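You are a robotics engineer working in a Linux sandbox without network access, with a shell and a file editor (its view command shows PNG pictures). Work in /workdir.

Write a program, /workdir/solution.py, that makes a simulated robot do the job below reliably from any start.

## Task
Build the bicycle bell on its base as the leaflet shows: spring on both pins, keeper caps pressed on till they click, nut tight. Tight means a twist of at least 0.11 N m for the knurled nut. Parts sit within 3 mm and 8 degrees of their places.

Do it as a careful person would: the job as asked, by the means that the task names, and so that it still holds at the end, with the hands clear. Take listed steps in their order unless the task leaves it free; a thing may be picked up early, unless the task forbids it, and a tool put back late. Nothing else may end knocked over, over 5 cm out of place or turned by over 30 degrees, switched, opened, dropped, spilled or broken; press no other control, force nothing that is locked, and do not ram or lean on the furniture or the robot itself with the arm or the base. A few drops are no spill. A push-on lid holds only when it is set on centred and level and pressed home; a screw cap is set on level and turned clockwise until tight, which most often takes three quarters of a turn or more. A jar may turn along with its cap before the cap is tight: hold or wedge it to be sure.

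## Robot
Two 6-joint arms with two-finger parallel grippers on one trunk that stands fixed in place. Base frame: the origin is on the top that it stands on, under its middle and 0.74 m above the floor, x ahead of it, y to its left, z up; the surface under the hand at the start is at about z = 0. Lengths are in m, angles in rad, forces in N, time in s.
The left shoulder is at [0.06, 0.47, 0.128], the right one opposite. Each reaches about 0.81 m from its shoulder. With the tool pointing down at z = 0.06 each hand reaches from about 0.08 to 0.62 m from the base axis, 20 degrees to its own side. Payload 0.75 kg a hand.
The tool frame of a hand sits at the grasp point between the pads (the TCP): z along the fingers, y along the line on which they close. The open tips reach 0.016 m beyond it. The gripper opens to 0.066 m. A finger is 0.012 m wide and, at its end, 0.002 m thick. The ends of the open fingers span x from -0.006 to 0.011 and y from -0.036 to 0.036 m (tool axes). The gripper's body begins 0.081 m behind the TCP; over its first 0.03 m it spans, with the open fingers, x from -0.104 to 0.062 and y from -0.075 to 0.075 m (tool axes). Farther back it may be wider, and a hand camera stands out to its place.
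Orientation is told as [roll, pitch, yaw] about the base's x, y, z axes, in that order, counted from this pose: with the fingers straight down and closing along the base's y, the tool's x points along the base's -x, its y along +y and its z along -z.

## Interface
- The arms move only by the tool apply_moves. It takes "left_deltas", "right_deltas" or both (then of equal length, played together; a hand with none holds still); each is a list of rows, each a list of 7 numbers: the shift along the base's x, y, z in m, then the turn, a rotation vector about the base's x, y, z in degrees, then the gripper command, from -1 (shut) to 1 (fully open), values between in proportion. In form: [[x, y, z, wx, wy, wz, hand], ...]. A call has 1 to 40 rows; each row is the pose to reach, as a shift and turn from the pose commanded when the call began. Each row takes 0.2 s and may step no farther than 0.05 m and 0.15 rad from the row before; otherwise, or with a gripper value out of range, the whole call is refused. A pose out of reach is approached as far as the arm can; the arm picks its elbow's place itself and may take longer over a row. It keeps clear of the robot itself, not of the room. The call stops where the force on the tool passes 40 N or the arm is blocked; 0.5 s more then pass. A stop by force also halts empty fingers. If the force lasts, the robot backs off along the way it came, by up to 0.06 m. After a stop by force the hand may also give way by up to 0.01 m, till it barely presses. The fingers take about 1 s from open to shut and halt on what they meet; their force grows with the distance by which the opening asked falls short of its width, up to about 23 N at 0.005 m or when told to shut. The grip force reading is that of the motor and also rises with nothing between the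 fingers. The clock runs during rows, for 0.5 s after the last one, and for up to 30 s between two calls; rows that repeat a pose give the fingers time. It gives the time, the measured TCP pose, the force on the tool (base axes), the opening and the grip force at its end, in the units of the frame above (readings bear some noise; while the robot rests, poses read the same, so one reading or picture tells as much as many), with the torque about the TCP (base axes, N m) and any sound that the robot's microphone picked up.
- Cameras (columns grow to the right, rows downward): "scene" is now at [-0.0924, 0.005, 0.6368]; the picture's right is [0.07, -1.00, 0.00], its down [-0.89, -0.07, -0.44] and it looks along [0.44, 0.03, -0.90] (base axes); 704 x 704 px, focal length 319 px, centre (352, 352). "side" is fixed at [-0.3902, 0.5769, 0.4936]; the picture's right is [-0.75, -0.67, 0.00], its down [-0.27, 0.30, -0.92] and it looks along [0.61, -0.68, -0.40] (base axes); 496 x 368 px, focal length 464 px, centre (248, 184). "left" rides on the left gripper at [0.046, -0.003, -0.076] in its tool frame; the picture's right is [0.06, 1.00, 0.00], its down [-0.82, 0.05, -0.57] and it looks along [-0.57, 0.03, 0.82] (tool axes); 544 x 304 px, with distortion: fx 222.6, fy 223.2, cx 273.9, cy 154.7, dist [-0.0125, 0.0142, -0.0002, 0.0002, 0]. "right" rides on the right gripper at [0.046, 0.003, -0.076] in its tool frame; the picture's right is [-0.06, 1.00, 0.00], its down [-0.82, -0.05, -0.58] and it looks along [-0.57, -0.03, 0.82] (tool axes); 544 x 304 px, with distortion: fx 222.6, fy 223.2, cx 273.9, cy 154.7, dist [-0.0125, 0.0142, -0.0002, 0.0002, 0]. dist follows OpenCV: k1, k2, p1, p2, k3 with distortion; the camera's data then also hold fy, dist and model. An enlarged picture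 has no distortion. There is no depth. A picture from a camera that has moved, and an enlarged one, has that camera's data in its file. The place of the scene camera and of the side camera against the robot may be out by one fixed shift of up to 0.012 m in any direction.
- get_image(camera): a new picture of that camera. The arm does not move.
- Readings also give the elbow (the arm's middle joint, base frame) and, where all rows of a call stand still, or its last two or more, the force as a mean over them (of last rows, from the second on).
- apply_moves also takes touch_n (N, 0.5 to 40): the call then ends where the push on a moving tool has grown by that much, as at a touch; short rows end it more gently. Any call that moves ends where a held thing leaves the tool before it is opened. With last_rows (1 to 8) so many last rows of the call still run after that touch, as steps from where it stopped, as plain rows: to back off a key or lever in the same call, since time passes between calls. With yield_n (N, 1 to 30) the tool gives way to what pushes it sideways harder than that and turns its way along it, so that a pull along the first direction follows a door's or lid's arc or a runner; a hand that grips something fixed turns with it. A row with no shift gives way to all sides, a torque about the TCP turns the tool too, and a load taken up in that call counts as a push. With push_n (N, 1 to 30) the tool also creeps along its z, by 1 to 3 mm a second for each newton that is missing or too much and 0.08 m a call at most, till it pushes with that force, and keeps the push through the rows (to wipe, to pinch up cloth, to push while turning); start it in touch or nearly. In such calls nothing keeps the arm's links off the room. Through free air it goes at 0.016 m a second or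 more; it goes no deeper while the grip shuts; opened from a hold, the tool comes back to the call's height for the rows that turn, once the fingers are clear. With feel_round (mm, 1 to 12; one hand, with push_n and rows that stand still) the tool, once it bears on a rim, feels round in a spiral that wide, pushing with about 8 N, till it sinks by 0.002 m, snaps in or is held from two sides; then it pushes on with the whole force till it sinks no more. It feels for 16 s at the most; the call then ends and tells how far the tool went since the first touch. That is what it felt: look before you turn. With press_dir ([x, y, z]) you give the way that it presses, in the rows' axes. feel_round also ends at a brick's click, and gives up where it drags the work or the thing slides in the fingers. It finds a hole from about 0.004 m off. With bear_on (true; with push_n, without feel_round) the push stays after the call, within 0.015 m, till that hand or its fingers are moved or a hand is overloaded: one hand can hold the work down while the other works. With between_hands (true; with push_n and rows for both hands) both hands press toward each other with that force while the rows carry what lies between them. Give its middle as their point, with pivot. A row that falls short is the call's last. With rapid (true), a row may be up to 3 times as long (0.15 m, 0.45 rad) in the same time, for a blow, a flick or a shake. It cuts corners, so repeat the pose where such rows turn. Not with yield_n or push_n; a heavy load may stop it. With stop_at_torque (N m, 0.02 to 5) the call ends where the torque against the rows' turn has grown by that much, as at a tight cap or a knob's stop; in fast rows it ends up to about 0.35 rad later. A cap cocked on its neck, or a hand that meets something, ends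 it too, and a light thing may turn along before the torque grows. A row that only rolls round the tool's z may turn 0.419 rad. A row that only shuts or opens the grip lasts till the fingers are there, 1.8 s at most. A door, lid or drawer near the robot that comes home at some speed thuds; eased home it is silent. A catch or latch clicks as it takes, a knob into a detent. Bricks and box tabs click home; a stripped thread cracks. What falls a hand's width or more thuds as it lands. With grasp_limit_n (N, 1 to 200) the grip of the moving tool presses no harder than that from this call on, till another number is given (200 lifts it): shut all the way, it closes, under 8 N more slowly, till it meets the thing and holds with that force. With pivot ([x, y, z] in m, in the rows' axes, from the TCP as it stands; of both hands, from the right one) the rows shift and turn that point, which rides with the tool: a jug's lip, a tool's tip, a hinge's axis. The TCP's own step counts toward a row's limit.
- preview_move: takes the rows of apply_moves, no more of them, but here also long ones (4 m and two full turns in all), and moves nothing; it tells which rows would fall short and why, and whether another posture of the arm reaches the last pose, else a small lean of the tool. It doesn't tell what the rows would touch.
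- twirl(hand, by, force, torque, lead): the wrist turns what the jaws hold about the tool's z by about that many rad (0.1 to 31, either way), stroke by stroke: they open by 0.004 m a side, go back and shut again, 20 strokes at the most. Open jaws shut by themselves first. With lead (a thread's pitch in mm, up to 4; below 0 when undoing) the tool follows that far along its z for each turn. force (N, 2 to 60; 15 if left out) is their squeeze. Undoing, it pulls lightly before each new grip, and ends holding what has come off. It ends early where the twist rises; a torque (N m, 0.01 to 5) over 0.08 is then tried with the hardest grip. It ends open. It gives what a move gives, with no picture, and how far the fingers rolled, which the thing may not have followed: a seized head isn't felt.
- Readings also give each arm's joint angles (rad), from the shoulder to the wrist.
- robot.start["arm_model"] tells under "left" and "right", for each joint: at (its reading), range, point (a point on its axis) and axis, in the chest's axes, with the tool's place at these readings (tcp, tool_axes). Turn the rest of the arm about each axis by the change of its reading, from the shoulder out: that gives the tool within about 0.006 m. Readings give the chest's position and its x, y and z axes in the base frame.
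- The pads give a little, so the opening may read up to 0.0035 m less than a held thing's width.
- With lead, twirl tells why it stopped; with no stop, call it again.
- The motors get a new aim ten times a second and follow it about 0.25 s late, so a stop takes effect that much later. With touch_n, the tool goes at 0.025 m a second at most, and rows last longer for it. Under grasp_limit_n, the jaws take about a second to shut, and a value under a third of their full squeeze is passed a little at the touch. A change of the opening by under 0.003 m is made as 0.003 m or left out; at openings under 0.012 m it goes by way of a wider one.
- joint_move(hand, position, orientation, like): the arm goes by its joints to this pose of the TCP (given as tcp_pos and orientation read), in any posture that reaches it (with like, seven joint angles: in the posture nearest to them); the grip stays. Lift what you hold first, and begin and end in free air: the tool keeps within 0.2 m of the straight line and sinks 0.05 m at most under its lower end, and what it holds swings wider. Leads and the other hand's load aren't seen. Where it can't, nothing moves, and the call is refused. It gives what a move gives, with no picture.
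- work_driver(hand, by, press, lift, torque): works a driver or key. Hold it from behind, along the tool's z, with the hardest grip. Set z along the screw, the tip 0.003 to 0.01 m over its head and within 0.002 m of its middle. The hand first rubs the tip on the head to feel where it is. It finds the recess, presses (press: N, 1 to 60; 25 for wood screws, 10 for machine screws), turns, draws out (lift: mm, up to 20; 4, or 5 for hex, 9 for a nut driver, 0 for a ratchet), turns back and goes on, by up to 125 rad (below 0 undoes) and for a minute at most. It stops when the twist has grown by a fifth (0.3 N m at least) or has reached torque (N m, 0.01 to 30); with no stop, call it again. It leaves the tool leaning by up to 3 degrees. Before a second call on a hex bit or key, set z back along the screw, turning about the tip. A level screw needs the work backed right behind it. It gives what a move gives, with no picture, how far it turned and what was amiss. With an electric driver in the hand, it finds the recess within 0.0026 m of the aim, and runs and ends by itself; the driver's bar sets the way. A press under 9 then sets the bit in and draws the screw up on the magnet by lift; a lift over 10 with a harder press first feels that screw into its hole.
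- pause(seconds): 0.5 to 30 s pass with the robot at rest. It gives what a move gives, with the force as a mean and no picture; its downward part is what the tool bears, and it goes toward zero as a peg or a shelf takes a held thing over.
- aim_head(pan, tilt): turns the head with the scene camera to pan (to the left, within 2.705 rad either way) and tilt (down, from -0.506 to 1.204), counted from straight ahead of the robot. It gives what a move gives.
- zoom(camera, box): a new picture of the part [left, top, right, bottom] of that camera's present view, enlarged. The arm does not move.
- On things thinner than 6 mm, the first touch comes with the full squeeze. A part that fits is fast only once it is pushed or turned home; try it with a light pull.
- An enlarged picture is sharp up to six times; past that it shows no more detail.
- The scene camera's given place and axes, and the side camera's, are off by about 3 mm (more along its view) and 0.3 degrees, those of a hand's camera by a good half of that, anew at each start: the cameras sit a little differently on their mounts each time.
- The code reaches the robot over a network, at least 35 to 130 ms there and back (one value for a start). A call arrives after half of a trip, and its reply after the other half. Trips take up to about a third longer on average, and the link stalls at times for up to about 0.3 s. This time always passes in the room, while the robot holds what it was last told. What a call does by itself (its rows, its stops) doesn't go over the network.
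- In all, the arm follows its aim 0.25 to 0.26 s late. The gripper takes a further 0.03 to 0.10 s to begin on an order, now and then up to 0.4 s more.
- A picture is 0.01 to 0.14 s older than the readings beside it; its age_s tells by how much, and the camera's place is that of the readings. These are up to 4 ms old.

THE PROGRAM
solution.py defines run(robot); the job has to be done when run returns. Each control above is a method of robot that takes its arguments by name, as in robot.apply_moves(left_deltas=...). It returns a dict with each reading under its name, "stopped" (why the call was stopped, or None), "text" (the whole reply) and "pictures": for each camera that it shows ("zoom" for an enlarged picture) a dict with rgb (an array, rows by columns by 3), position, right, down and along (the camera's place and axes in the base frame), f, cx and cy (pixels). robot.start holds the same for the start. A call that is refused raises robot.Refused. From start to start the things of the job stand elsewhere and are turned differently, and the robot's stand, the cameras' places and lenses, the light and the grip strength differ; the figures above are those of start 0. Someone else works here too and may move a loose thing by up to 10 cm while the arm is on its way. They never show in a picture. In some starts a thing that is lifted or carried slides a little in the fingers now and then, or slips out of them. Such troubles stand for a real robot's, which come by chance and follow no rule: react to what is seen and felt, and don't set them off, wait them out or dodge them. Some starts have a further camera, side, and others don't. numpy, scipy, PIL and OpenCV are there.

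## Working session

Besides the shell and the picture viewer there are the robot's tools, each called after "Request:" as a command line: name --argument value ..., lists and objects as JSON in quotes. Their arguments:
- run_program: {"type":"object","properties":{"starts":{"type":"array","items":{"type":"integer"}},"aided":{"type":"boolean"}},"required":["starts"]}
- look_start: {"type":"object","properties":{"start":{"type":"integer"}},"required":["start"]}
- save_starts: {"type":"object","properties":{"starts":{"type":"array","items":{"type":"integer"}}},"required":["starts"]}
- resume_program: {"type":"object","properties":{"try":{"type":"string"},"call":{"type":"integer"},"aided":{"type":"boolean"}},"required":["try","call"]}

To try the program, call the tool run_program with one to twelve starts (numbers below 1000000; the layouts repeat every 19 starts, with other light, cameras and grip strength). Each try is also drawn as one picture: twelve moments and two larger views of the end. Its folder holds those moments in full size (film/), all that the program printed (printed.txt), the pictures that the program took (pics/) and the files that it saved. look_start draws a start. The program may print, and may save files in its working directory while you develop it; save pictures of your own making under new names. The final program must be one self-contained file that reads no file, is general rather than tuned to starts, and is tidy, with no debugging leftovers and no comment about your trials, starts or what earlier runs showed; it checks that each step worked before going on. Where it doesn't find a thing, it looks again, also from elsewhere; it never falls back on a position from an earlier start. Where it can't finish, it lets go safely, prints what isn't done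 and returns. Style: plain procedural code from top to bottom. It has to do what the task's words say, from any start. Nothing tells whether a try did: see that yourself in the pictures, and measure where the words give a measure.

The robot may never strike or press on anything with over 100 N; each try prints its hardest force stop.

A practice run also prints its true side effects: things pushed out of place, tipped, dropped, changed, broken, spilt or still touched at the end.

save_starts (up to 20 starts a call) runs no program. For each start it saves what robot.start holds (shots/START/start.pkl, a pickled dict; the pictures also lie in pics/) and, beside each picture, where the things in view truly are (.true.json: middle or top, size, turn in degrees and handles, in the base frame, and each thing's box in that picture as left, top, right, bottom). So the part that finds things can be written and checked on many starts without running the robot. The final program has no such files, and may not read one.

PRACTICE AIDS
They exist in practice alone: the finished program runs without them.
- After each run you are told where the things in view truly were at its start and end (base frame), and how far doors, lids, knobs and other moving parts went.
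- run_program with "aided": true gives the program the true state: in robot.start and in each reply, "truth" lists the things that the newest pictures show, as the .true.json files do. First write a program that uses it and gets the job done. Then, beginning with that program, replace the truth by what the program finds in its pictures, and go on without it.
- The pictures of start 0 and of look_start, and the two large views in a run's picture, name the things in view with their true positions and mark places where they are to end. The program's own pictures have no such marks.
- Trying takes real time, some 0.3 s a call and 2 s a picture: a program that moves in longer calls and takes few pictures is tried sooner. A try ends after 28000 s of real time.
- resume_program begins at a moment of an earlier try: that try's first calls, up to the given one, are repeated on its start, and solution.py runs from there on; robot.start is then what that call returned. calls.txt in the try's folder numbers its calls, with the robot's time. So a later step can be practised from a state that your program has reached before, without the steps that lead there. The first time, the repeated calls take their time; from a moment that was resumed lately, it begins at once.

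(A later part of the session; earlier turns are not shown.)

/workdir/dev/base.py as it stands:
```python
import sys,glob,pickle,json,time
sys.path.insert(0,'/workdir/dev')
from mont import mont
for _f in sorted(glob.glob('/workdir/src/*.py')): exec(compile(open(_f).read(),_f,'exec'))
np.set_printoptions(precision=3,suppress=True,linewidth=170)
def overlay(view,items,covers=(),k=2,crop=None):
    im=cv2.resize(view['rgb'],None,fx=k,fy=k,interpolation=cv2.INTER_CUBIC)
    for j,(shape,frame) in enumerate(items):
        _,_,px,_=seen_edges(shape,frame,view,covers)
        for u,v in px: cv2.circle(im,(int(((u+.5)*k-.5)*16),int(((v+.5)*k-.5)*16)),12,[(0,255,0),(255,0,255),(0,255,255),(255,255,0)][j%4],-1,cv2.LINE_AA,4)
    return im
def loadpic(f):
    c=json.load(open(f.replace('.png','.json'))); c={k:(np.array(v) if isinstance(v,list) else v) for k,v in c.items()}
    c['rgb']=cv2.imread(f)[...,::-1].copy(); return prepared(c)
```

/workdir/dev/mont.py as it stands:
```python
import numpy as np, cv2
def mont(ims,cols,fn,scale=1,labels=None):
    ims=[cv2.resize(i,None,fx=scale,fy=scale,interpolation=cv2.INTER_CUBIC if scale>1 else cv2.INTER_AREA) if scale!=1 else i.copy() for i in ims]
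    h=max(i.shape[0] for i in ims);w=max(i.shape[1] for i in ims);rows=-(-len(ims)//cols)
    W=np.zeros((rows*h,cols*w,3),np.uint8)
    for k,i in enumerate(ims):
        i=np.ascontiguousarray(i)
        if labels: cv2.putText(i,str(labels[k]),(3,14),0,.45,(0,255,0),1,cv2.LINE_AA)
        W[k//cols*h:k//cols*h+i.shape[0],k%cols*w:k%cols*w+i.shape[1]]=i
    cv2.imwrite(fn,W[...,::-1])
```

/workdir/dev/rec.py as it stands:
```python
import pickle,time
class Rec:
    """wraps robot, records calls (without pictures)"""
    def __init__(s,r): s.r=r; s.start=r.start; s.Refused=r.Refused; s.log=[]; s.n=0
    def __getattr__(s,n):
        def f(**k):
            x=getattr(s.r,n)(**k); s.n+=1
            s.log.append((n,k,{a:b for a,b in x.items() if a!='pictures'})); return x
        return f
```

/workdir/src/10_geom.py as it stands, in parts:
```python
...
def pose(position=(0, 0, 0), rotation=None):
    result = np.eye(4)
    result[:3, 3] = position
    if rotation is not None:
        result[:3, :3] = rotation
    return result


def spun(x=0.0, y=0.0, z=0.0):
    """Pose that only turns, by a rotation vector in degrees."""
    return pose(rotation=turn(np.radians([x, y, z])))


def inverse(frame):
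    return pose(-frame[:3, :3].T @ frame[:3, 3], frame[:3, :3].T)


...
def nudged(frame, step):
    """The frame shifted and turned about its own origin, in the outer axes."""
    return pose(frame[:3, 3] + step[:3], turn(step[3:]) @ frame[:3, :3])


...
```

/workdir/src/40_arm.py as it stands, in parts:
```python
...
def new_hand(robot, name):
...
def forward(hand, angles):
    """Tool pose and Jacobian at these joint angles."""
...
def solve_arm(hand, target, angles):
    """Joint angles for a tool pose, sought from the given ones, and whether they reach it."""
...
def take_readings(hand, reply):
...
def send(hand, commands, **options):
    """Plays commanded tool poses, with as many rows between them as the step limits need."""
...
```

```bash
cd /workdir; cat > /tmp/a.py <<'E'
exec(open('/workdir/dev/base.py').read())
o=pickle.load(open('runs/007_start15/out.pkl','rb'))
print(o['start']['arm_model']['right'])
for i,(n,k,x) in enumerate(o['log']):
    if n!='apply_moves': continue
    h='left' if 'left_deltas' in k else 'right'
    r=np.array(k[h+'_deltas'])
    print(i,h,len(r),r[-1,:3]*1e3,r[-1,3:6],'|',np.array(x[h+'_tcp_pos']),np.array(x[h+'_joint angles']),x['stopped'] and x['stopped'][:60], round(x['clock'],1))
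E
python /tmp/a.py | cut -c1-230 | head -90
```

```text
{'at': [0.89535, 0.26773, 0.0, 1.07408, 0.00035, 1.81252, 0.89239], 'range': [[-3.05433, 3.05433], [-1.81514, 1.22173], [0.0, 0.0], [0.03491, 3.10669], [-3.05433, 3.05433], [-1.8326, 2.19911], [-3.05433, 3.05433]], 'point': [[0.06
0 left 10 [-47.5 293.2   9.7] [-0.516 -0.401  0.002] | [0.263 0.469 0.284] [-0.007 -0.494  0.     1.854  0.01   1.785 -0.01 ] None 2.6
1 right 11 [ -66.8 -332.8   10. ] [ 0.631 -0.4   -0.117] | [ 0.263 -0.469  0.285] [-0.012 -0.494  0.     1.85   0.016  1.789 -0.009] None 5.4
7 left 13 [  62.446 -411.222  -44.   ] [  0.   0. -85.] | [0.322 0.061 0.236] [ 0.995  0.504  0.     0.817  0.016  1.831 -0.476] None 9.7
8 left 13 [ -0.      0.    -83.881] [-0. -0.  0.] | [0.322 0.061 0.144] [ 0.995  0.483  0.     1.161  0.016  1.525 -0.492] None 12.9
9 left 4 [-0.869 -3.554 -6.817] [ 0.57  -0.578  0.036] | [0.322 0.057 0.145] [ 1.007  0.483  0.     1.157 -0.002  1.513 -0.48 ] None 14.3
11 left 7 [1.386 1.921 3.032] [-0.266 -0.136  0.178] | [0.321 0.058 0.144] [ 1.002  0.483  0.     1.162  0.009  1.515 -0.483] None 16.5
12 left 7 [0.549 0.478 3.168] [-0.184 -0.406  0.001] | [0.323 0.058 0.15 ] [ 1.004  0.475  0.     1.157 -0.002  1.515 -0.48 ] None 18.5
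13 left 4 [ 0.603 -0.557  0.485] [-0.351 -0.197 -0.02 ] | [0.323 0.058 0.149] [ 1.002  0.475  0.     1.159  0.005  1.511 -0.48 ] None 19.9
14 left 7 [ 0.454 -1.416  4.927] [ 0.008 -0.098 -0.061] | [0.324 0.057 0.157] [ 1.004  0.473  0.     1.136 -0.003  1.531 -0.482] None 21.8
15 left 4 [-0.117  0.166 -0.204] [-0.004  0.109  0.035] | [0.323 0.057 0.155] [ 1.004  0.473  0.     1.14   0.003  1.531 -0.48 ] None 23.2
16 left 4 [-0.013  0.486  7.599] [-0.726 -0.521 -0.112] | [0.323 0.058 0.155] [ 1.004  0.473  0.     1.14  -0.002  1.531 -0.48 ] None 24.6
17 left 4 [ 0.843 -0.714  1.479] [-0.258 -0.108 -0.027] | [0.324 0.058 0.156] [ 1.002  0.473  0.     1.14   0.     1.532 -0.483] None 26.0
18 left 4 [-0.004 -0.319  0.209] [-0.056 -0.053 -0.013] | [0.325 0.058 0.157] [ 1.002  0.473  0.     1.136 -0.005  1.532 -0.483] None 27.4
19 left 4 [-0.463 -0.319 -0.247] [-0.057  0.077 -0.026] | [0.323 0.056 0.156] [ 1.002  0.473  0.     1.136  0.005  1.525 -0.483] None 28.8
20 left 7 [-0.564  1.411 -7.345] [ 0.345  0.088 -0.009] | [0.324 0.058 0.15 ] [ 1.002  0.473  0.     1.161 -0.003  1.508 -0.483] None 30.8
21 left 4 [-0.363  0.085  0.112] [-0.005  0.088  0.058] | [0.322 0.058 0.15 ] [ 1.002  0.471  0.     1.161  0.003  1.513 -0.483] None 32.1
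22 left 4 [-0.048  0.411 -0.726] [ 0.074 -0.014 -0.017] | [0.323 0.058 0.15 ] [ 1.002  0.471  0.     1.162  0.002  1.506 -0.483] None 33.5
23 left 4 [0.172 0.435 0.142] [0.087 0.007 0.053] | [0.324 0.059 0.15 ] [ 1.002  0.471  0.     1.162 -0.005  1.508 -0.478] None 34.9
24 left 4 [-0.383 -0.035 -0.052] [-0.008  0.109 -0.072] | [0.322 0.058 0.15 ] [ 1.002  0.471  0.     1.164  0.005  1.51  -0.485] None 36.3
25 left 4 [0.669 0.236 0.325] [-0.01  -0.111  0.062] | [0.323 0.059 0.15 ] [ 1.002  0.469  0.     1.164  0.     1.508 -0.482] None 37.9
26 left 7 [0.098 0.606 8.63 ] [-0.068 -0.045  0.04 ] | [0.323 0.059 0.157] [ 1.002  0.469  0.     1.143  0.     1.534 -0.482] None 39.9
27 left 4 [ 0.03  -0.048  0.486] [-0.062 -0.039 -0.   ] | [0.323 0.059 0.157] [ 1.     0.469  0.     1.143  0.     1.532 -0.483] None 41.2
28 left 4 [-0.097  0.154  0.288] [-0.016 -0.01  -0.   ] | [0.324 0.06  0.157] [ 1.     0.468  0.     1.141 -0.002  1.534 -0.483] None 42.6
29 left 6 [-0.512 -0.259 -5.784] [-0.041  0.048 -0.017] | [0.323 0.058 0.153] [ 1.     0.468  0.     1.157  0.002  1.513 -0.483] None 44.4
30 left 4 [-0.435  0.232 -0.566] [0.127 0.017 0.023] | [0.324 0.059 0.153] [ 1.002  0.466  0.     1.157 -0.003  1.517 -0.483] None 45.8
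31 left 4 [-0.546 -0.287 -0.324] [-0.015  0.051 -0.041] | [0.322 0.058 0.153] [ 1.004  0.466  0.     1.161  0.002  1.513 -0.482] None 47.2
32 left 10 [23.481 19.207 75.065] [-0.157  2.052 64.906] | [0.344 0.078 0.236] [0.942 0.478 0.    0.862 0.005 1.796 0.588] None 49.8
33 left 13 [  0.617  -0.903 -75.241] [-0.765 -1.772  0.07 ] | [0.348 0.078 0.154] [ 0.942  0.445  0.     1.189 -0.014  1.489  0.599] None 53.0
34 left 4 [ 0.607  0.485 -1.512] [0.304 1.25  0.056] | [0.346 0.079 0.155] [0.937 0.452 0.    1.176 0.003 1.513 0.592] None 54.3
36 left 15 [-87.541 393.324 120.753] [ 0.364  0.598 19.871] | [0.263 0.469 0.284] [-0.005 -0.492  0.     1.852  0.014  1.785 -0.01 ] None 58.1
37 right 18 [ 62.446 584.564 -44.   ] [ 0.  0. 85.] | [ 0.308 -0.02   0.248] [ 1.061  0.771  0.     0.293  0.019  2.079 -0.075] None 61.6
38 right 24 [ -28.226  -62.839 -107.78 ] [ 0.009 -0.002 -0.002] | [ 0.276 -0.084  0.134] [ 1.052  0.323  0.     1.45   0.017  1.388 -0.105] None 67.3
39 right 40 [-83.133 -72.789 -74.357] [ 0.72  -1.742 17.96 ] | [ 0.194 -0.156  0.06 ] [ 1.166  0.094  0.     2.044  0.003  1.002 -0.3  ] None 76.0
40 right 2 [ 1.253  6.481 21.553] [ 2.127 -0.059  0.405] | [ 0.194 -0.153  0.079] [ 1.161  0.054  0.     2.023  0.017  1.037 -0.319] None 77.2
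42 right 40 [ -31.601 -112.074  -66.438] [-2.619  0.366 -1.639] | [ 0.167 -0.253  0.03 ] [ 1.108 -0.155  0.     2.473  0.007  0.775 -0.361] None 86.1
43 right 40 [-111.229 -310.41   -79.611] [-0.064  1.71  -0.479] | [ 0.161 -0.278  0.03 ] [ 1.086 -0.284  0.     2.606  0.002  0.696 -0.421] stopped in row 12 (right hand): the force on the tool passed 89.0
44 right 40 [-37.245 -45.391 -76.393] [-3.612  1.145 -1.956] | [ 0.162 -0.277  0.029] [ 1.091 -0.281  0.     2.606 -0.007  0.689 -0.372] stopped in row 3 (right hand): the force on the tool passed  90.4
45 right 40 [-41.449 -45.131 -76.209] [-3.245  2.581  0.484] | [ 0.162 -0.275  0.029] [ 1.1   -0.281  0.     2.606 -0.019  0.681 -0.325] stopped in row 3 (right hand): the force on the tool passed  92.1
46 right 40 [-40.277 -46.745 -74.717] [-3.336  2.723  1.874] | [ 0.162 -0.275  0.029] [ 1.101 -0.281  0.     2.608 -0.024  0.675 -0.304] stopped in row 3 (right hand): the force on the tool passed  93.4
47 right 40 [-39.875 -47.076 -74.929] [-3.4    2.833  2.248] | [ 0.163 -0.274  0.029] [ 1.101 -0.281  0.     2.608 -0.024  0.67  -0.281] stopped in row 2 (right hand): the force on the tool passed  94.6
48 right 40 [-40.086 -47.247 -74.898] [-3.472  2.86   2.715] | [ 0.163 -0.274  0.029] [ 1.105 -0.281  0.     2.609 -0.03   0.667 -0.262] stopped in row 2 (right hand): the force on the tool passed  95.8
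49 right 40 [-39.877 -47.416 -75.013] [-3.528  2.915  2.994] | [ 0.163 -0.273  0.029] [ 1.107 -0.283  0.     2.609 -0.033  0.663 -0.248] stopped in row 3 (right hand): the force on the tool passed  97.1
50 right 40 [-39.592 -48.296 -75.335] [-3.578  3.012  3.329] | [ 0.163 -0.273  0.029] [ 1.107 -0.283  0.     2.611 -0.033  0.66  -0.241] stopped in row 2 (right hand): the force on the tool passed  98.3
51 right 40 [-39.442 -48.419 -75.556] [-3.64   3.025  3.464] | [ 0.163 -0.273  0.029] [ 1.11  -0.283  0.     2.611 -0.038  0.658 -0.234] stopped in row 3 (right hand): the force on the tool passed  99.6
52 right 40 [-38.607 -47.775 -77.433] [-3.637  3.084  3.619] | [ 0.163 -0.273  0.029] [ 1.112 -0.283  0.     2.613 -0.042  0.656 -0.229] stopped in row 2 (right hand): the force on the tool passed  100.8
53 right 40 [-38.127 -47.989 -77.481] [-3.627  3.177  3.761] | [ 0.163 -0.273  0.029] [ 1.114 -0.283  0.     2.613 -0.044  0.654 -0.227] stopped in row 2 (right hand): the force on the tool passed  102.0
54 right 40 [-38.233 -48.049 -77.363] [-3.641  3.183  3.798] | [ 0.163 -0.273  0.029] [ 1.117 -0.284  0.     2.615 -0.052  0.653 -0.216] stopped in row 2 (right hand): the force on the tool passed  103.2
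55 right 40 [-37.086 -48.603 -77.656] [-3.637  3.376  4.135] | [ 0.163 -0.273  0.029] [ 1.121 -0.284  0.     2.616 -0.058  0.649 -0.208] stopped in row 2 (right hand): the force on the tool passed  104.4
56 right 40 [-36.732 -48.763 -77.877] [-3.674  3.473  4.299] | [ 0.163 -0.273  0.029] [ 1.121 -0.286  0.     2.618 -0.058  0.646 -0.211] stopped in row 2 (right hand): the force on the tool passed  105.7
57 right 40 [-36.899 -48.672 -78.09 ] [-3.706  3.46   4.218] | [ 0.163 -0.273  0.029] [ 1.119 -0.288  0.     2.62  -0.056  0.644 -0.213] stopped in row 2 (right hand): the force on the tool passed  106.9
58 right 40 [-38.678 -49.439 -74.86 ] [-3.724  3.491  4.206] | [ 0.163 -0.272  0.029] [ 1.119 -0.288  0.     2.62  -0.054  0.642 -0.215] stopped in row 2 (right hand): the force on the tool passed  108.1
59 right 40 [-38.733 -49.434 -75.002] [-3.756  3.486  4.182] | [ 0.163 -0.272  0.029] [ 1.119 -0.29   0.     2.621 -0.054  0.639 -0.216] stopped in row 2 (right hand): the force on the tool passed  109.3
60 right 40 [-39.15  -49.237 -75.379] [-3.82   3.465  4.062] | [ 0.163 -0.272  0.029] [ 1.119 -0.29   0.     2.623 -0.056  0.637 -0.215] stopped in row 2 (right hand): the force on the tool passed  110.6
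61 right 40 [-38.697 -48.97  -77.825] [-3.85   3.53   4.202] | [ 0.163 -0.272  0.029] [ 1.119 -0.291  0.     2.623 -0.054  0.635 -0.216] stopped in row 2 (right hand): the force on the tool passed  111.8
62 right 40 [-38.916 -48.872 -77.993] [-3.881  3.529  4.196] | [ 0.163 -0.272  0.029] [ 1.117 -0.291  0.     2.623 -0.054  0.634 -0.218] stopped in row 2 (right hand): the force on the tool passed  113.0
63 right 40 [-38.863 -48.938 -77.931] [-3.881  3.529  4.2  ] | [ 0.163 -0.272  0.029] [ 1.121 -0.293  0.     2.625 -0.059  0.632 -0.209] stopped in row 2 (right hand): the force on the tool passed  114.2
64 right 11 [ 65.724  28.968 102.736] [ -2.466  13.651 -72.073] | [ 0.229 -0.244  0.13 ] [ 0.904 -0.195  0.     2.122  0.04   1.21   0.778] None 117.0
65 right 40 [-297.314 -586.127 -319.027] [ 0.324  0.649 14.452] | [ 0.184 -0.427  0.043] [ 0.272 -0.581  0.     2.749  0.045  0.986  0.038] None 119.3
66 right 40 [-35.748 -86.61  -18.787] [0.142 0.495 2.333] | [ 0.184 -0.428  0.043] [ 0.267 -0.581  0.     2.752  0.045  0.984  0.037] None 120.0
67 right 2 [ 7.398 15.459 -2.582] [ 1.74  -1.148  0.531] | [ 0.189 -0.415  0.039] [ 0.314 -0.555  0.     2.752  0.077  0.929  0.054] None 121.0
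68 right 40 [ 189.211 -367.329   64.867] [-3.87   4.798  0.331] | [ 0.38  -0.777  0.1  ] [-0.742  0.394  0.     1.459 -0.054  1.363 -0.951] None 129.8
69 right 31 [ 55.455 -65.584   4.827] [0.867 1.085 3.969] | [ 0.44  -0.881  0.119] [-0.791  1.038  0.     0.232 -0.101  1.946 -1.122] None 133.0
71 right 20 [ -5.318 523.943 314.702] [ -0.863  -6.045 -41.566] | [ 0.44  -0.881  0.119] [-0.791  1.042  0.     0.229 -0.103  1.953 -1.124] None 133.9
```

```bash
cd /workdir; cat > dev/jlog.py <<'E'
exec(open('/workdir/dev/base.py').read())
class Fake: pass
def jointlog(start,log,name):
    r=Fake(); r.start=start; h=new_hand(r,name); cmd=h['read'].copy(); qc=h['angles'].copy(); out=[]
    for i,(n,k,x) in enumerate(log):
        if 'clock' not in x: continue
        qs=[]
        if n=='apply_moves' and name+'_deltas' in k:
            for row in np.array(k[name+'_deltas']):
                c=nudged(cmd,np.r_[row[:3],np.radians(row[3:6])]); qc,ok=solve_arm(h,c,qc); qs.append(qc)
            cmd=c
        take_readings(h,x)
        out.append(dict(i=i,qs=np.array(qs),qc=qc.copy(),q=h['angles'].copy(),qr=np.array(x[name+'_joint angles'])[JOINTS],t=x['clock'],stop=x['stopped'],text=x['text'],f=h['force'],tq=np.array(x[name+'_ft_torque']),read=h['read'].copy()))
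    return h,out
E
cat > /tmp/a.py <<'E'
exec(open('/workdir/dev/jlog.py').read())
np.set_printoptions(precision=1)
o=pickle.load(open('runs/007_start15/out.pkl','rb'))
h,L=jointlog(o['start'],o['log'][:37],'left')
qp=None
for e in L:
    if qp is not None and len(e['qs'])>1:
        print(e['i'],'push-q0',(e['qs'][-2]-qp)*1e3,'moved',(e['q']-qp)*1e3,'trail',(e['qs'][-2]-e['q'])*1e3,'rest',(e['qc']-e['q'])*1e3)
    qp=e['q']
print((L[5]['q']-L[5]['qr'])*1e3,(L[-1]['q']-L[-1]['qr'])*1e3)
print(o['log'][37][2]['text'][:900])
print(o['log'][38][2]['text'][:300])
E
python /tmp/a.py | cut -c1-230
```

```text
7 push-q0 [ 1017.9  1001.  -1040.2   -11.5    34.   -466.1] moved [ 1009.8  1003.8 -1044.9     4.     48.1  -461.7] trail [  8.1  -2.9   4.7 -15.5 -14.1  -4.4] rest [  8.1  -2.9   4.7 -15.5 -14.1  -4.4]
8 push-q0 [  11.4  -21.1  358.   -31.5 -324.7   -4.3] moved [   0.7  -24.4  348.5   -0.5 -309.2  -13.9] trail [ 10.7   3.4   9.5 -31.  -15.6   9.6] rest [  7.4 -15.6  -0.5 -15.  -11.1   9.6]
9 push-q0 [ 21.9 -12.4 -10.9 -50.3 -26.6  25.3] moved [ 11.4   0.8  -4.7 -15.6 -11.3  11.2] trail [ 10.5 -13.2  -6.3 -34.7 -15.2  14.1] rest [  7.   -2.2   3.7 -13.2 -10.4  11. ]
11 push-q0 [ -1.1 -26.9  15.3   8.6 -12.9   7. ] moved [-5.3 -1.   6.1  9.3  0.9 -3.8] trail [  4.2 -25.9   9.2  -0.7 -13.8  10.8] rest [  7.7  -9.7   1.3 -22.  -11.8  13.3]
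12 push-q0 [ 11.1 -37.7  -6.7 -43.4 -16.6  15.9] moved [ 2.1 -7.7 -7.2 -9.6  3.1  3.6] trail [  9.1 -30.    0.5 -33.8 -19.7  12.3] rest [  5.9  -8.3   8.3 -16.7 -14.9  10.2]
13 push-q0 [  2.4 -35.2  16.8   0.4 -23.    7.8] moved [-1.7 -0.8  2.7  5.4 -5.8  0.9] trail [  4.2 -34.3  14.2  -5.  -17.2   6.8] rest [  7.  -10.    8.2 -21.8 -16.1   8.5]
14 push-q0 [ 11.2 -33.7 -21.9 -38.5   3.2   6.3] moved [  3.   -1.  -22.   -8.9  18.4  -1.6] trail [  8.2 -32.7   0.2 -29.6 -15.2   7.9] rest [  5.4  -4.9   7.1 -14.4 -16.3  10.1]
15 push-q0 [  2.1  -6.6  14.4   1.1 -14.8   9. ] moved [-1.2  1.   2.7  7.1  0.   1.5] trail [  3.3  -7.7  11.7  -6.  -14.8   7.5] rest [  5.9  -5.9   5.1 -19.9 -16.    8.4]
16 push-q0 [  4.  -33.7  -1.6 -33.8 -14.8   4.9] moved [ 0.  -1.1  1.4 -5.4 -0.9 -0.7] trail [  3.9 -32.6  -3.1 -28.5 -13.9   5.7] rest [  5.7 -20.1   3.3 -15.4 -15.2   7.1]
17 push-q0 [  2.1 -13.2  -5.7  -2.4 -13.8   4. ] moved [-2.5 -0.2 -1.   3.5  3.1 -2.6] trail [  4.5 -13.   -4.6  -5.9 -16.8   6.6] rest [  7.2 -19.6  -0.9 -18.1 -18.1   8.2]
18 push-q0 [ 10.2  -8.4  -5.7 -30.3 -19.9  10. ] moved [ 0.2  0.6 -4.3 -6.2  0.5  0.5] trail [  9.9  -9.   -1.4 -24.1 -20.3   9.5] rest [  7.4 -20.3   2.8 -12.2 -19.2   8. ]
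19 push-q0 [ 10.6 -24.5   7.3  -0.3 -21.7   8.2] moved [ 1.3 -2.1  4.7 11.3 -9.2 -0.2] trail [  9.3 -22.4   2.6 -11.6 -12.6   8.4] rest [  6.6 -18.2  -1.1 -21.8 -11.    8.2]
20 push-q0 [  6.8 -26.8  27.  -32.  -30.8  10.1] moved [ -0.   -0.6  22.6  -9.5 -16.8  -0.5] trail [  6.8 -26.2   4.4 -22.5 -13.9  10.7] rest [  6.8 -17.9   1.2 -14.2 -12.8   9.1]
21 push-q0 [  7.  -27.2   4.9  -5.7 -10.8  11.8] moved [ 0.   0.2 -1.   6.2  6.3  1.6] trail [  7.  -27.4   5.9 -11.9 -17.1  10.2] rest [  6.8 -18.6   2.5 -19.1 -18.2   8.4]
22 push-q0 [  6.9 -28.6   8.4 -26.4 -21.2   7. ] moved [-0.  -1.4  3.6 -0.8 -9.4 -2. ] trail [  6.9 -27.2   4.8 -25.6 -11.8   9. ] rest [  6.8 -17.8   2.3 -19.2 -10.6  10.2]
23 push-q0 [  3.9 -16.3  -0.6 -27.   -7.7  12.1] moved [-0.9  1.  -1.9 -6.8  3.1  4.6] trail [  4.8 -17.2   1.3 -20.3 -10.8   7.5] rest [  7.2 -18.8   3.8 -13.2 -11.9   6.1]
24 push-q0 [  9.4 -28.2   5.9  -6.1  -9.8   3.7] moved [ 1.2 -0.3  1.2  9.3  2.9 -4.4] trail [  8.3 -27.8   4.6 -15.4 -12.6   8.2] rest [  6.1 -18.5   2.7 -20.8 -14.    9.2]
25 push-q0 [  2.7 -28.7  -0.3 -26.4 -15.7  10.5] moved [-1.1 -1.1  1.7 -4.4 -3.   0.2] trail [  3.8 -27.6  -2.  -21.9 -12.7  10.3] rest [  6.4 -17.8   0.5 -17.9 -11.4   9.4]
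26 push-q0 [  3.  -31.5 -24.1 -17.9  14.6   8.4] moved [ -0.8  -1.2 -21.8   0.4  26.5   0.2] trail [  3.8 -30.3  -2.4 -18.3 -12.    8.2] rest [  6.3 -20.7   0.1 -18.3 -13.1   8.6]
27 push-q0 [  6.9 -31.9  -2.7 -21.4 -14.4   7.8] moved [-0.7  0.8 -2.6  0.5  0.9 -0.7] trail [  7.6 -32.7  -0.2 -21.8 -15.3   8.5] rest [  7.  -22.3   2.5 -18.8 -14.2   9.3]
28 push-q0 [  9.5 -34.9   5.7 -22.8 -15.4   9.8] moved [ 0.5 -2.2  2.7 -3.5 -2.3 -0.4] trail [  9.  -32.7   3.  -19.2 -13.1  10.2] rest [  6.5 -21.1   0.5 -15.2 -12.    9.6]
29 push-q0 [  9.8 -29.8  21.8 -10.2 -32.3  11.4] moved [  0.    0.7  13.3   5.  -19.2  -0.2] trail [  9.7 -30.5   8.5 -15.2 -13.1  11.6] rest [  7.2 -21.4   6.  -19.2 -12.   10.6]
30 push-q0 [ 10.8 -33.5  11.2 -24.2 -10.8  13.1] moved [ 0.1 -1.3  2.1 -5.   2.2  1.4] trail [ 10.7 -32.2   9.1 -19.2 -13.   11.7] rest [  8.  -20.1   5.7 -15.2 -14.   10.5]
31 push-q0 [ 11.7 -15.8  10.5 -10.3 -15.9  11.3] moved [ 2.1 -0.5  1.5  4.1 -2.2  1.9] trail [  9.5 -15.4   9.1 -14.3 -13.7   9.4] rest [  6.8 -19.6   5.2 -18.3 -12.5   8.8]
32 push-q0 [ -62.3   30.  -328.6   -0.6  301.2 1071.8] moved [ -61.1   11.8 -298.4    4.3  283.6 1068.2] trail [ -1.2  18.2 -30.2  -4.8  17.6   3.7] rest [ -1.2  18.2 -30.2  -4.8  17.6   3.7]
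33 push-q0 [   3.3  -24.9  317.   -26.2 -300.6   14. ] moved [   1.2  -31.9  326.4  -20.  -307.6   11.1] trail [ 2.1  7.  -9.4 -6.2  7.1  2.9] rest [  4.8  -5.  -13.4  -2.2   8.2   1.8]
34 push-q0 [ -5.5  22.1 -34.6  16.6  29.9  -6.7] moved [ -5.    5.7 -12.   17.7  23.4  -7.3] trail [ -0.5  16.4 -22.6  -1.2   6.6   0.5] rest [  2.2   3.  -18.6  -5.2   5.5   1.6]
36 push-q0 [-781.4 -928.9  683.8   -2.4  245.9 -464.1] moved [-944.5 -943.7  676.2   11.3  272.5 -602.3] trail [163.1  14.8   7.6 -13.8 -26.5 138.3] rest [  6.8 -15.3  22.8 -14.3 -10.6  10.8]
[-0.6  0.6 -0.9 -0.8  0.7 -0.7] [-1.2  0.2 -0.3  0.2  0.7 -0.9]
clock: 61.6
left_tcp_pos: [0.262, 0.4707, 0.2832]
left_orientation: [-0.014, 0.005, -0.001]
left_ft_force: [3.3, -1.5, 3.1]
left_ft_torque: [0.03, -0.11, 0.0]
left_gripper_width: 0.066
left_gripper_force: 0.2
left_joint angles: [-0.016, -0.496, 0.0, 1.855, 0.014, 1.787, -0.017]
left_elbow: [-0.0299, 0.4691, 0.4198]
right_tcp_pos: [0.3079, -0.0198, 0.2477]
right_orientation: [0.018, -0.002, 1.145]
right_ft_force: [-3.6, -5.9, -2.6]
right_ft_torque: [0.13, -0.1, -0.03]
right_gripper_width: 0.066
right_gripper_force: 0.2
right_joint angles: [1.061, 0.771, 0.0, 0.293, 0.019, 2.079, -0.075]
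right_elbow: [0.1831, -0.25, 0.3019]
right hand out of reach, approached as far as the arm can: row 14 (row 14: the arm is stretched; short by 0.03 m and 0.07 rad)
right joints allow a turn about the tool's z of: [3.142, -2.967]
chest position: [-0.0001, 0.0001, 0.1279]
chest axes: [[1.0, 0.0, 0.0], [0.0, 
clock: 67.3
left_tcp_pos: [0.2614, 0.4709, 0.2828]
left_orientation: [-0.014, 0.007, -0.002]
left_ft_force: [2.8, -0.4, 1.4]
left_ft_torque: [-0.03, -0.11, 0.03]
left_gripper_width: 0.066
left_gripper_force: 0.1
left_joint angles: [-0.017, -0.496, 0.0, 1.859, 0.014, 1.787, -0.017]
left_elbow: [-0.02
```

```bash
cd /workdir; cat > /tmp/a.py <<'E'
exec(open('/workdir/dev/jlog.py').read())
from scipy.optimize import least_squares
np.set_printoptions(precision=2)
def fuse(h,e):
    q=e['q'].copy()
    for _ in range(2):
        F,J=forward(h,q); W=np.r_[[1/3e-5]*3,[1/5e-4]*3]
        A=np.r_[J*W[:,None],np.eye(6)/5e-4]; b=np.r_[gap(F,e['read'])*W,(e['qr']-q)/5e-4]
        d=np.linalg.lstsq(A,b,rcond=None)[0]; q+=d
    return q,((A@d-b)**2).sum()
for s in (15,1,8):
    o=pickle.load(open(f'runs/007_start{s}/out.pkl','rb'))
    h,L=jointlog(o['start'],o['log'][:36],'left')
    L=[e for e in L]
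    for e in L: e['q'],e['chi']=fuse(h,e)
    print(s,'chi',np.mean([e['chi'] for e in L]),[e['i'] for e in L if e['stop'] or 'reach' in e['text']], L[5]['q'])
    S=[e for e in L if 9<=e['i']<=31]
    for j in range(6):
        def sim(p):
            c,b,t1,t2=p[0]*1e-3,p[1]*1e-3,p[2],p[3]; res=[]
            for a,e in zip(S,S[1:]):
                q=a['q'][j]; us=np.r_[a['qc'][j],e['qs'][:,j]]; T=e['t']-a['t']; n=len(us)-1
                t0=T-0.5-0.2*n
                ts=np.arange(0,T,.02); u=np.interp(ts-0.15,t0+0.2*np.arange(n+1),us)
                for uu in u:
                    x=uu-q-c; k=min(max(x,-b),b); q+=.02*((x-k)/t1+k/t2)
                res.append((q-e['q'][j])*1e3)
            return res
        c0=np.mean([e['qc'][j]-e['q'][j] for e in S])*1e3
        r=min((least_squares(sim,[c0,BANDS[j]*1e3*k,.1,20],bounds=([-99,0,.025,.3],[99,60,1,300])) for k in(.4,.8)),key=lambda r:r.cost)
        print('  ',j,r.x,'rms',np.std(r.fun).round(2))
E
python /tmp/a.py | cut -c1-230
```

```text
15 chi 12.318732889994434 [] [ 1.    0.48  1.16  0.01  1.52 -0.48]
   0 [6.8  2.97 0.08 5.23] rms 0.48
   1 [-9.53 23.01  0.03 32.05] rms 0.96
   2 [2.82 6.29 0.04 6.92] rms 1.74
   3 [-18.04   2.43   0.15   8.49] rms 1.59
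   4 [-13.46   0.84   0.1  169.9 ] rms 1.71
   5 [ 9.42  0.3   0.66 27.06] rms 1.28
1 chi 14.086452349777801 [7] [ 1.05  0.64  0.86  0.    1.64 -0.43]
   0 [13.49  1.06  0.9  20.44] rms 0.96Traceback (most recent call last):
  File "/tmp/a.py", line 30, in <module>
    r=min((least_squares(sim,[c0,BANDS[j]*1e3*k,.1,20],bounds=([-99,0,.025,.3],[99,60,1,300])) for k in(.4,.8)),key=lambda r:r.cost)
  File "/tmp/a.py", line 30, in <genexpr>
    r=min((least_squares(sim,[c0,BANDS[j]*1e3*k,.1,20],bounds=([-99,0,.025,.3],[99,60,1,300])) for k in(.4,.8)),key=lambda r:r.cost)
           ~~~~~~~~~~~~~^^^^^^^^^^^^^^^^^^^^^^^^^^^^^^^^^^^^^^^^^^^^^^^^^^^^^^^^^^^^^^^^^^^^^^
    return func(*args, **kwargs)
    raise ValueError("Initial guess is outside of provided bounds")
ValueError: Initial guess is outside of provided bounds
```

```bash
cd /workdir; cat > solution.py <<'E'
exec(open('/workdir/dev/base.py').read())
from rec import Rec
def run(robot):
    robot=Rec(robot); h=new_hand(robot,'left'); out=dict(start={k:v for k,v in robot.start.items() if k!='pictures'},cam={})
    h['command']=pose(h['read'][:3,3],DOWN)
    F=pose([.3,.14,.17],spun(z=-60)[:3,:3]@DOWN)
    send(h,[F]*4)
    def look():
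        p=robot.zoom(camera='left',box=[260.,140.,290.,160.])['pictures']['zoom']; out['cam'][robot.n-2]={k:v for k,v in p.items() if k!='rgb'}
    q0=solve_arm(h,F,h['angles'])[0]; look()
    for j,b in enumerate([.005,.025,.012,.008,.005,.005]):
        for a in (1,2,2.3,2.6,2.6,2,1.3,.6,0,-.6,-1.2,-1.5,0):
            q=q0.copy(); q[j]+=a*b
            send(h,[forward(h,q)[0]]*2); look()
    for k in range(3): robot.pause(seconds=8); look()
    out['log']=robot.log; pickle.dump(out,open('out.pkl','wb'))
E
```

```text
(no output)
```

Request:
run_program --starts '[15,2,5]' --aided true

```text
start 15: the program ran to its end; ended at 112 s after 164 calls; force stops 0; side effects: none; picture: runs/008_start15/film.png
truly, at the start (base frame, m): thumb lever middle [0.382, 0.352, 0.032], turned -90.0 degrees; return spring middle [0.388, 0.255, 0.025], turned -90.0 degrees; step gear middle [0.294, 0.36, 0.027], turned -90.0 degrees; bell rotor middle [0.198, 0.298, 0.013], turned 67.0 degrees; striker ring middle [0.137, -0.14, 0.025], turned -68.0 degrees; striker ring middle [0.158, -0.191, 0.025], turned -68.0 degrees; bell dome middle [0.284, -0.313, 0.018], turned 30.0 degrees; keeper cap middle [0.177, -0.237, 0.024], turned -68.0 degrees; keeper cap middle [0.194, -0.279, 0.024], turned -68.0 degrees; knurled nut middle [0.345, -0.034, 0.007], turned 125.0 degrees; dome board middle [0.215, -0.184, 0.013], turned -68.0 degrees; gear board middle [0.344, 0.305, 0.016], turned -90.0 degrees; leaflet middle [0.61, 0.091, 0.133], turned -100.0 degrees
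truly, at the end (base frame, m): thumb lever middle [0.382, 0.352, 0.032], turned -90.0 degrees; return spring middle [0.388, 0.255, 0.025], turned -90.0 degrees; step gear middle [0.294, 0.36, 0.027], turned -90.0 degrees; bell rotor middle [0.198, 0.298, 0.013], turned 67.0 degrees; striker ring middle [0.137, -0.14, 0.025], turned -68.0 degrees; striker ring middle [0.158, -0.191, 0.025], turned -68.0 degrees; bell dome middle [0.284, -0.313, 0.018], turned 30.0 degrees; keeper cap middle [0.177, -0.237, 0.024], turned -68.0 degrees; keeper cap middle [0.194, -0.279, 0.024], turned -68.0 degrees; knurled nut middle [0.345, -0.034, 0.007], turned 125.0 degrees; gear board middle [0.344, 0.305, 0.016], turned -90.0 degrees; dome board middle [0.215, -0.184, 0.013], turned -68.0 degrees; leaflet middle [0.61, 0.091, 0.133], turned -100.0 degrees

start 2: the program ran to its end; ended at 115 s after 164 calls; force stops 0; side effects: none; picture: runs/008_start2/film.png
truly, at the start (base frame, m): thumb lever middle [0.385, 0.35, 0.032], turned -116.0 degrees; return spring middle [0.348, 0.259, 0.025], turned -116.0 degrees; step gear middle [0.309, 0.395, 0.027], turned -116.0 degrees; bell rotor middle [0.313, 0.199, 0.014], turned -132.0 degrees; striker ring middle [0.292, -0.083, 0.025], turned -89.0 degrees; striker ring middle [0.293, -0.138, 0.025], turned -89.0 degrees; bell dome middle [0.332, -0.322, 0.018], turned 95.0 degrees; keeper cap middle [0.294, -0.188, 0.024], turned -89.0 degrees; keeper cap middle [0.295, -0.233, 0.024], turned -89.0 degrees; knurled nut middle [0.236, -0.016, 0.007], turned -32.0 degrees; dome board middle [0.349, -0.153, 0.013], turned -89.0 degrees; gear board middle [0.33, 0.324, 0.016], turned -116.0 degrees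; leaflet middle [0.592, 0.075, 0.133], turned -89.0 degrees
truly, at the end (base frame, m): thumb lever middle [0.385, 0.35, 0.032], turned -116.0 degrees; return spring middle [0.348, 0.259, 0.025], turned -116.0 degrees; step gear middle [0.309, 0.395, 0.027], turned -116.0 degrees; bell rotor middle [0.313, 0.199, 0.014], turned -132.0 degrees; striker ring middle [0.292, -0.083, 0.025], turned -89.0 degrees; striker ring middle [0.293, -0.138, 0.025], turned -89.0 degrees; bell dome middle [0.332, -0.322, 0.018], turned 95.0 degrees; keeper cap middle [0.294, -0.188, 0.024], turned -89.0 degrees; keeper cap middle [0.295, -0.233, 0.024], turned -89.0 degrees; knurled nut middle [0.236, -0.016, 0.007], turned -32.0 degrees; gear board middle [0.33, 0.324, 0.016], turned -116.0 degrees; dome board middle [0.349, -0.153, 0.013], turned -89.0 degrees; leaflet middle [0.592, 0.075, 0.133], turned -89.0 degrees

start 5: the program ran to its end; ended at 111 s after 164 calls; force stops 0; side effects: none; picture: runs/008_start5/film.png
truly, at the start (base frame, m): thumb lever middle [0.162, 0.212, 0.032], turned -88.0 degrees; return spring middle [0.172, 0.115, 0.025], turned -88.0 degrees; step gear middle [0.074, 0.217, 0.027], turned -88.0 degrees; bell rotor middle [0.136, 0.037, 0.014], turned -72.0 degrees; striker ring middle [0.18, -0.198, 0.025], turned -55.0 degrees; striker ring middle [0.211, -0.243, 0.025], turned -55.0 degrees; bell dome middle [0.35, -0.207, 0.032], turned -140.0 degrees; keeper cap middle [0.24, -0.284, 0.024], turned -55.0 degrees; keeper cap middle [0.266, -0.321, 0.024], turned -55.0 degrees; knurled nut middle [0.133, -0.02, 0.007], turned 89.0 degrees; dome board middle [0.265, -0.224, 0.013], turned -55.0 degrees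; leaflet middle [0.547, 0.124, 0.133], turned -90.0 degrees; gear board middle [0.126, 0.163, 0.016], turned -88.0 degrees
truly, at the end (base frame, m): thumb lever middle [0.162, 0.212, 0.032], turned -88.0 degrees; return spring middle [0.172, 0.115, 0.025], turned -88.0 degrees; step gear middle [0.074, 0.217, 0.027], turned -88.0 degrees; bell rotor middle [0.136, 0.037, 0.014], turned -72.0 degrees; striker ring middle [0.18, -0.198, 0.025], turned -55.0 degrees; striker ring middle [0.211, -0.243, 0.025], turned -55.0 degrees; bell dome middle [0.35, -0.207, 0.032], turned -140.0 degrees; keeper cap middle [0.24, -0.284, 0.024], turned -55.0 degrees; keeper cap middle [0.266, -0.321, 0.024], turned -55.0 degrees; knurled nut middle [0.133, -0.02, 0.007], turned 89.0 degrees; gear board middle [0.126, 0.163, 0.016], turned -88.0 degrees; leaflet middle [0.547, 0.124, 0.133], turned -90.0 degrees; dome board middle [0.265, -0.224, 0.013], turned -55.0 degrees
```

```bash
cd /workdir; cat > /tmp/a.py <<'E'
exec(open('/workdir/dev/jlog.py').read())
import matplotlib; matplotlib.use('Agg'); import matplotlib.pyplot as plt
np.set_printoptions(precision=1)
fig,ax=plt.subplots(3,6,figsize=(20,11))
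for a,s in zip(ax,(15,2,5)):
    o=pickle.load(open(f'runs/008_start{s}/out.pkl','rb'))
    st=dict(o['start']); st['left_orientation']=[0,0,0]
    h,L=jointlog(st,o['log'],'left'); L=[e for e in L if e['i'] in o['cam']]
    for e in L:
        c=o['cam'][e['i']]; e['C']=pose(c['position'],Rotation.from_matrix(np.array([c['right'],c['down'],c['along']]).T).as_matrix())
    Ms=np.array([gap(h['mount'],inverse(e['read'])@e['C']) for e in L]); print(s,'mount',Ms.mean(0)*1e3,Ms.std(0).round(5)*1e4)
    M=nudged(h['mount'],Ms.mean(0))
    for e in L: e['qq']=solve_arm(h,pose(e['read'][:3,3],(e['C']@inverse(M))[:3,:3]),e['q'])[0]
    print(' qq-qr',np.mean([e['qq']-e['qr'] for e in L],0)*1e3,np.std([e['qq']-e['qr'] for e in L],0)*1e4,' q-qq',np.std([e['q']-e['qq'] for e in L],0)*1e4)
    q0=L[0]['qc']
    for j in range(6):
        S=L[j*13:j*13+14]
        a[j].plot([(e['qc'][j]-q0[j])*1e3 for e in S],[(e['qq'][j]-q0[j])*1e3 for e in S],'o-'); a[j].grid(); a[j].set_aspect('equal')
    for e in L[-4:]: print('  ',(e['qq']-q0)*1e3,e['f'])
plt.tight_layout(); plt.savefig('pics/a.png',dpi=70)
E
python /tmp/a.py | cut -c1-230
```

```text
Traceback (most recent call last):
  File "/tmp/a.py", line 2, in <module>
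    import matplotlib; matplotlib.use('Agg'); import matplotlib.pyplot as plt
    ^^^^^^^^^^^^^^^^^
ModuleNotFoundError: No module named 'matplotlib'
```

```bash
cd /workdir; python - <<'E'
s=open('/tmp/a.py').read()
s=s.replace("import matplotlib; matplotlib.use('Agg'); import matplotlib.pyplot as plt\n","").replace("fig,ax=plt.subplots(3,6,figsize=(20,11))\n","").replace("for a,s in zip(ax,(15,2,5)):","for s in (15,2,5):")
s=s.replace("a[j].plot([(e['qc'][j]-q0[j])*1e3 for e in S],[(e['qq'][j]-q0[j])*1e3 for e in S],'o-'); a[j].grid(); a[j].set_aspect('equal')","print('   u',j,np.array([(e['qc'][j]-q0[j])*1e3 for e in S])) if s==15 else 0; print('   q',j,np.array([(e['qq'][j]-q0[j])*1e3 for e in S]))").replace("plt.tight_layout(); plt.savefig('pics/a.png',dpi=70)","")
open('/tmp/a.py','w').write(s)
E
python /tmp/a.py | cut -c1-230
```

```text
15 mount [-0.   0.1  0.1  0.9  1.3  1.4] [1.3 1.5 1.5 5.6 6.2 5.1]
 qq-qr [-0.2  0.4 -1.   0.1  0.4  0.2] [6.7 6.3 8.1 5.3 6.1 6.1]  q-qq [2.7 4.2 5.7 5.6 7.8 5.9]
   u 0 [ 0.   5.  10.  11.5 13.  13.  10.   6.5  3.   0.  -3.  -6.  -7.5  0. ]
   q 0 [-6.3  1.9  6.6  6.6  9.4  9.7  9.9  9.5  6.1  3.  -1.2 -4.6 -4.6 -3.6]
   u 1 [  0.   25.   50.   57.5  65.   65.   50.   32.5  15.    0.  -15.  -30.  -37.5  -0. ]
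   q 1 [-2.1 17.8 43.6 49.3 57.3 57.6 57.7 56.3 43.3 27.3 14.6 -4.7 -9.8 -5.4]
   u 2 [  0.   12.   24.   27.6  31.2  31.2  24.   15.6   7.2  -0.   -7.2 -14.4 -18.   -0. ]
   q 2 [ -4.    0.1  12.5  19.1  22.1  22.7  22.5  15.2   7.1   1.   -8.9 -11.6 -12.5 -11. ]
   u 3 [ -0.    8.   16.   18.4  20.8  20.8  16.   10.4   4.8  -0.   -4.8  -9.6 -12.   -0. ]
   q 3 [ 7.9  8.  16.1 19.4 19.2 19.2 19.3 18.7 11.9 11.7  5.1 -1.7 -1.8  7.4]
   u 4 [ 0.   5.  10.  11.5 13.  13.  10.   6.5  3.   0.  -3.  -6.  -7.5  0. ]
   q 4 [13.4 14.3 22.8 23.2 23.4 23.3 23.3 23.  22.8 17.9 17.7  5.3  5.2  7.8]
   u 5 [ 0.   5.  10.  11.5 13.  13.  10.   6.5  3.   0.  -3.  -6.  -7.5 -0. ]
   q 5 [ -2.   -2.1   4.7   4.7   4.7   4.7   4.7   4.7   4.6  -3.4  -3.1  -3.1 -12.4  -6.2]
   [-2.   2.4 -4.5  7.  14.9 -6.2] [ 0.   0.4 -0.1]
   [-2.6  2.4 -2.3  7.1 12.7 -6.3] [ 1.9 -1.2  1.6]
   [-2.8  2.1 -0.5  6.8 11.6 -6.1] [ 0.4 -0.5  0.3]
   [-3.   2.2 -0.9  6.6 11.2 -6.1] [ 0.3  0.9 -0.1]
2 mount [-0.   0.1  0.1  1.3 -0.2 -0.5] [2.  1.8 1.7 5.6 6.4 6.5]
 qq-qr [-0.5 -0.1 -0.3  0.3  0.4 -0.1] [5.7 6.6 8.2 5.9 8.1 6.3]  q-qq [2.7 4.2 5.8 5.6 7.9 7.1]
   q 0 [-4.4  1.8  8.2 10.4 12.5 12.6 12.8 12.3  6.7  4.5  1.8 -2.2 -3.7 -3. ]
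   q 1 [-0.7 18.1 42.8 53.3 55.9 56.4 56.3 55.8 42.5 26.9 13.8 -6.9 -7.4 -7.2]
   q 2 [ -2.2   4.6  18.9  19.5  25.1  25.8  26.1  17.7  11.3  -1.4  -8.9 -13.1 -15.4 -13.3]
   q 3 [ 5.2  7.2 16.6 16.8 24.  24.1 23.3 23.2 10.8 10.7  3.1  3.1 -9.5 -2.5]
   q 4 [10.1 12.6 18.5 18.6 18.9 18.8 18.7 19.  19.1 18.7 18.7  7.8  7.8  8.2]
   q 5 [-0.8 -0.7  8.9  9.   8.9  9.   8.3  8.5  1.5  1.7  1.4 -5.3 -5.5 -5.4]
   [-1.3  1.9  0.1  2.2  8.6 -5.4] [ 0.4 -0.7  1.1]
   [-1.6  2.1  1.8  2.7  7.6 -6. ] [0.  0.2 1.2]
   [-1.9  2.3  2.3  3.1  7.1 -6.4] [ 0.5 -0.3  1.5]
   [-1.7  2.4  2.5  3.4  6.8 -6.3] [0.4 0.  0.5]
5 mount [ 0.1  0.2  0.   0.9  0.4 -0.6] [1.5 1.6 1.6 7.8 6.6 6.5]
 qq-qr [-0.1 -0.4  0.2 -0.2  0.2 -0.6] [6.4 7.5 8.7 6.  6.8 5.4]  q-qq [3.8 4.4 5.9 7.8 8.1 8.1]
   q 0 [-2.5 -2.4  0.4  0.6  7.1  7.2  7.4  2.   1.5 -0.2 -1.4 -5.  -9.  -5.5]
   q 1 [16.  15.6 34.5 41.9 49.4 49.7 49.9 49.9 39.8 26.4 10.4 -2.5 -9.9 -9.9]
   q 2 [ -9.6  -4.3  12.3  15.1  16.3  15.7  15.9  12.9   2.9  -6.9 -12.7 -15.9 -24.  -15.6]
   q 3 [ 9.4 12.  21.5 21.8 21.9 30.3 30.3 17.8 17.7 11.6 11.6 -0.2 -0.3  8.6]
   q 4 [24.4 24.9 29.8 30.1 30.2 30.6 30.7 31.  26.2 26.3 25.9 21.6 21.1 22. ]
   q 5 [ -7.5  -0.8  -0.8  -0.6  -0.7   0.6   2.2   1.8   1.7  -7.   -6.9  -7.  -11.9 -12.7]
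   [ -6.   -1.8 -10.2  10.5  24.4 -12.7] [ 1.2 -0.4  1.6]
   [ -5.4  -1.2  -8.6  10.1  22.5 -12.3] [-0.3  0.8  0.7]
   [ -5.   -1.2  -7.7   9.8  21.7 -12.1] [0.7 0.4 0.3]
   [ -5.   -0.5  -7.9   9.6  21.4 -12. ] [-0.5  0.9  1.2]
```

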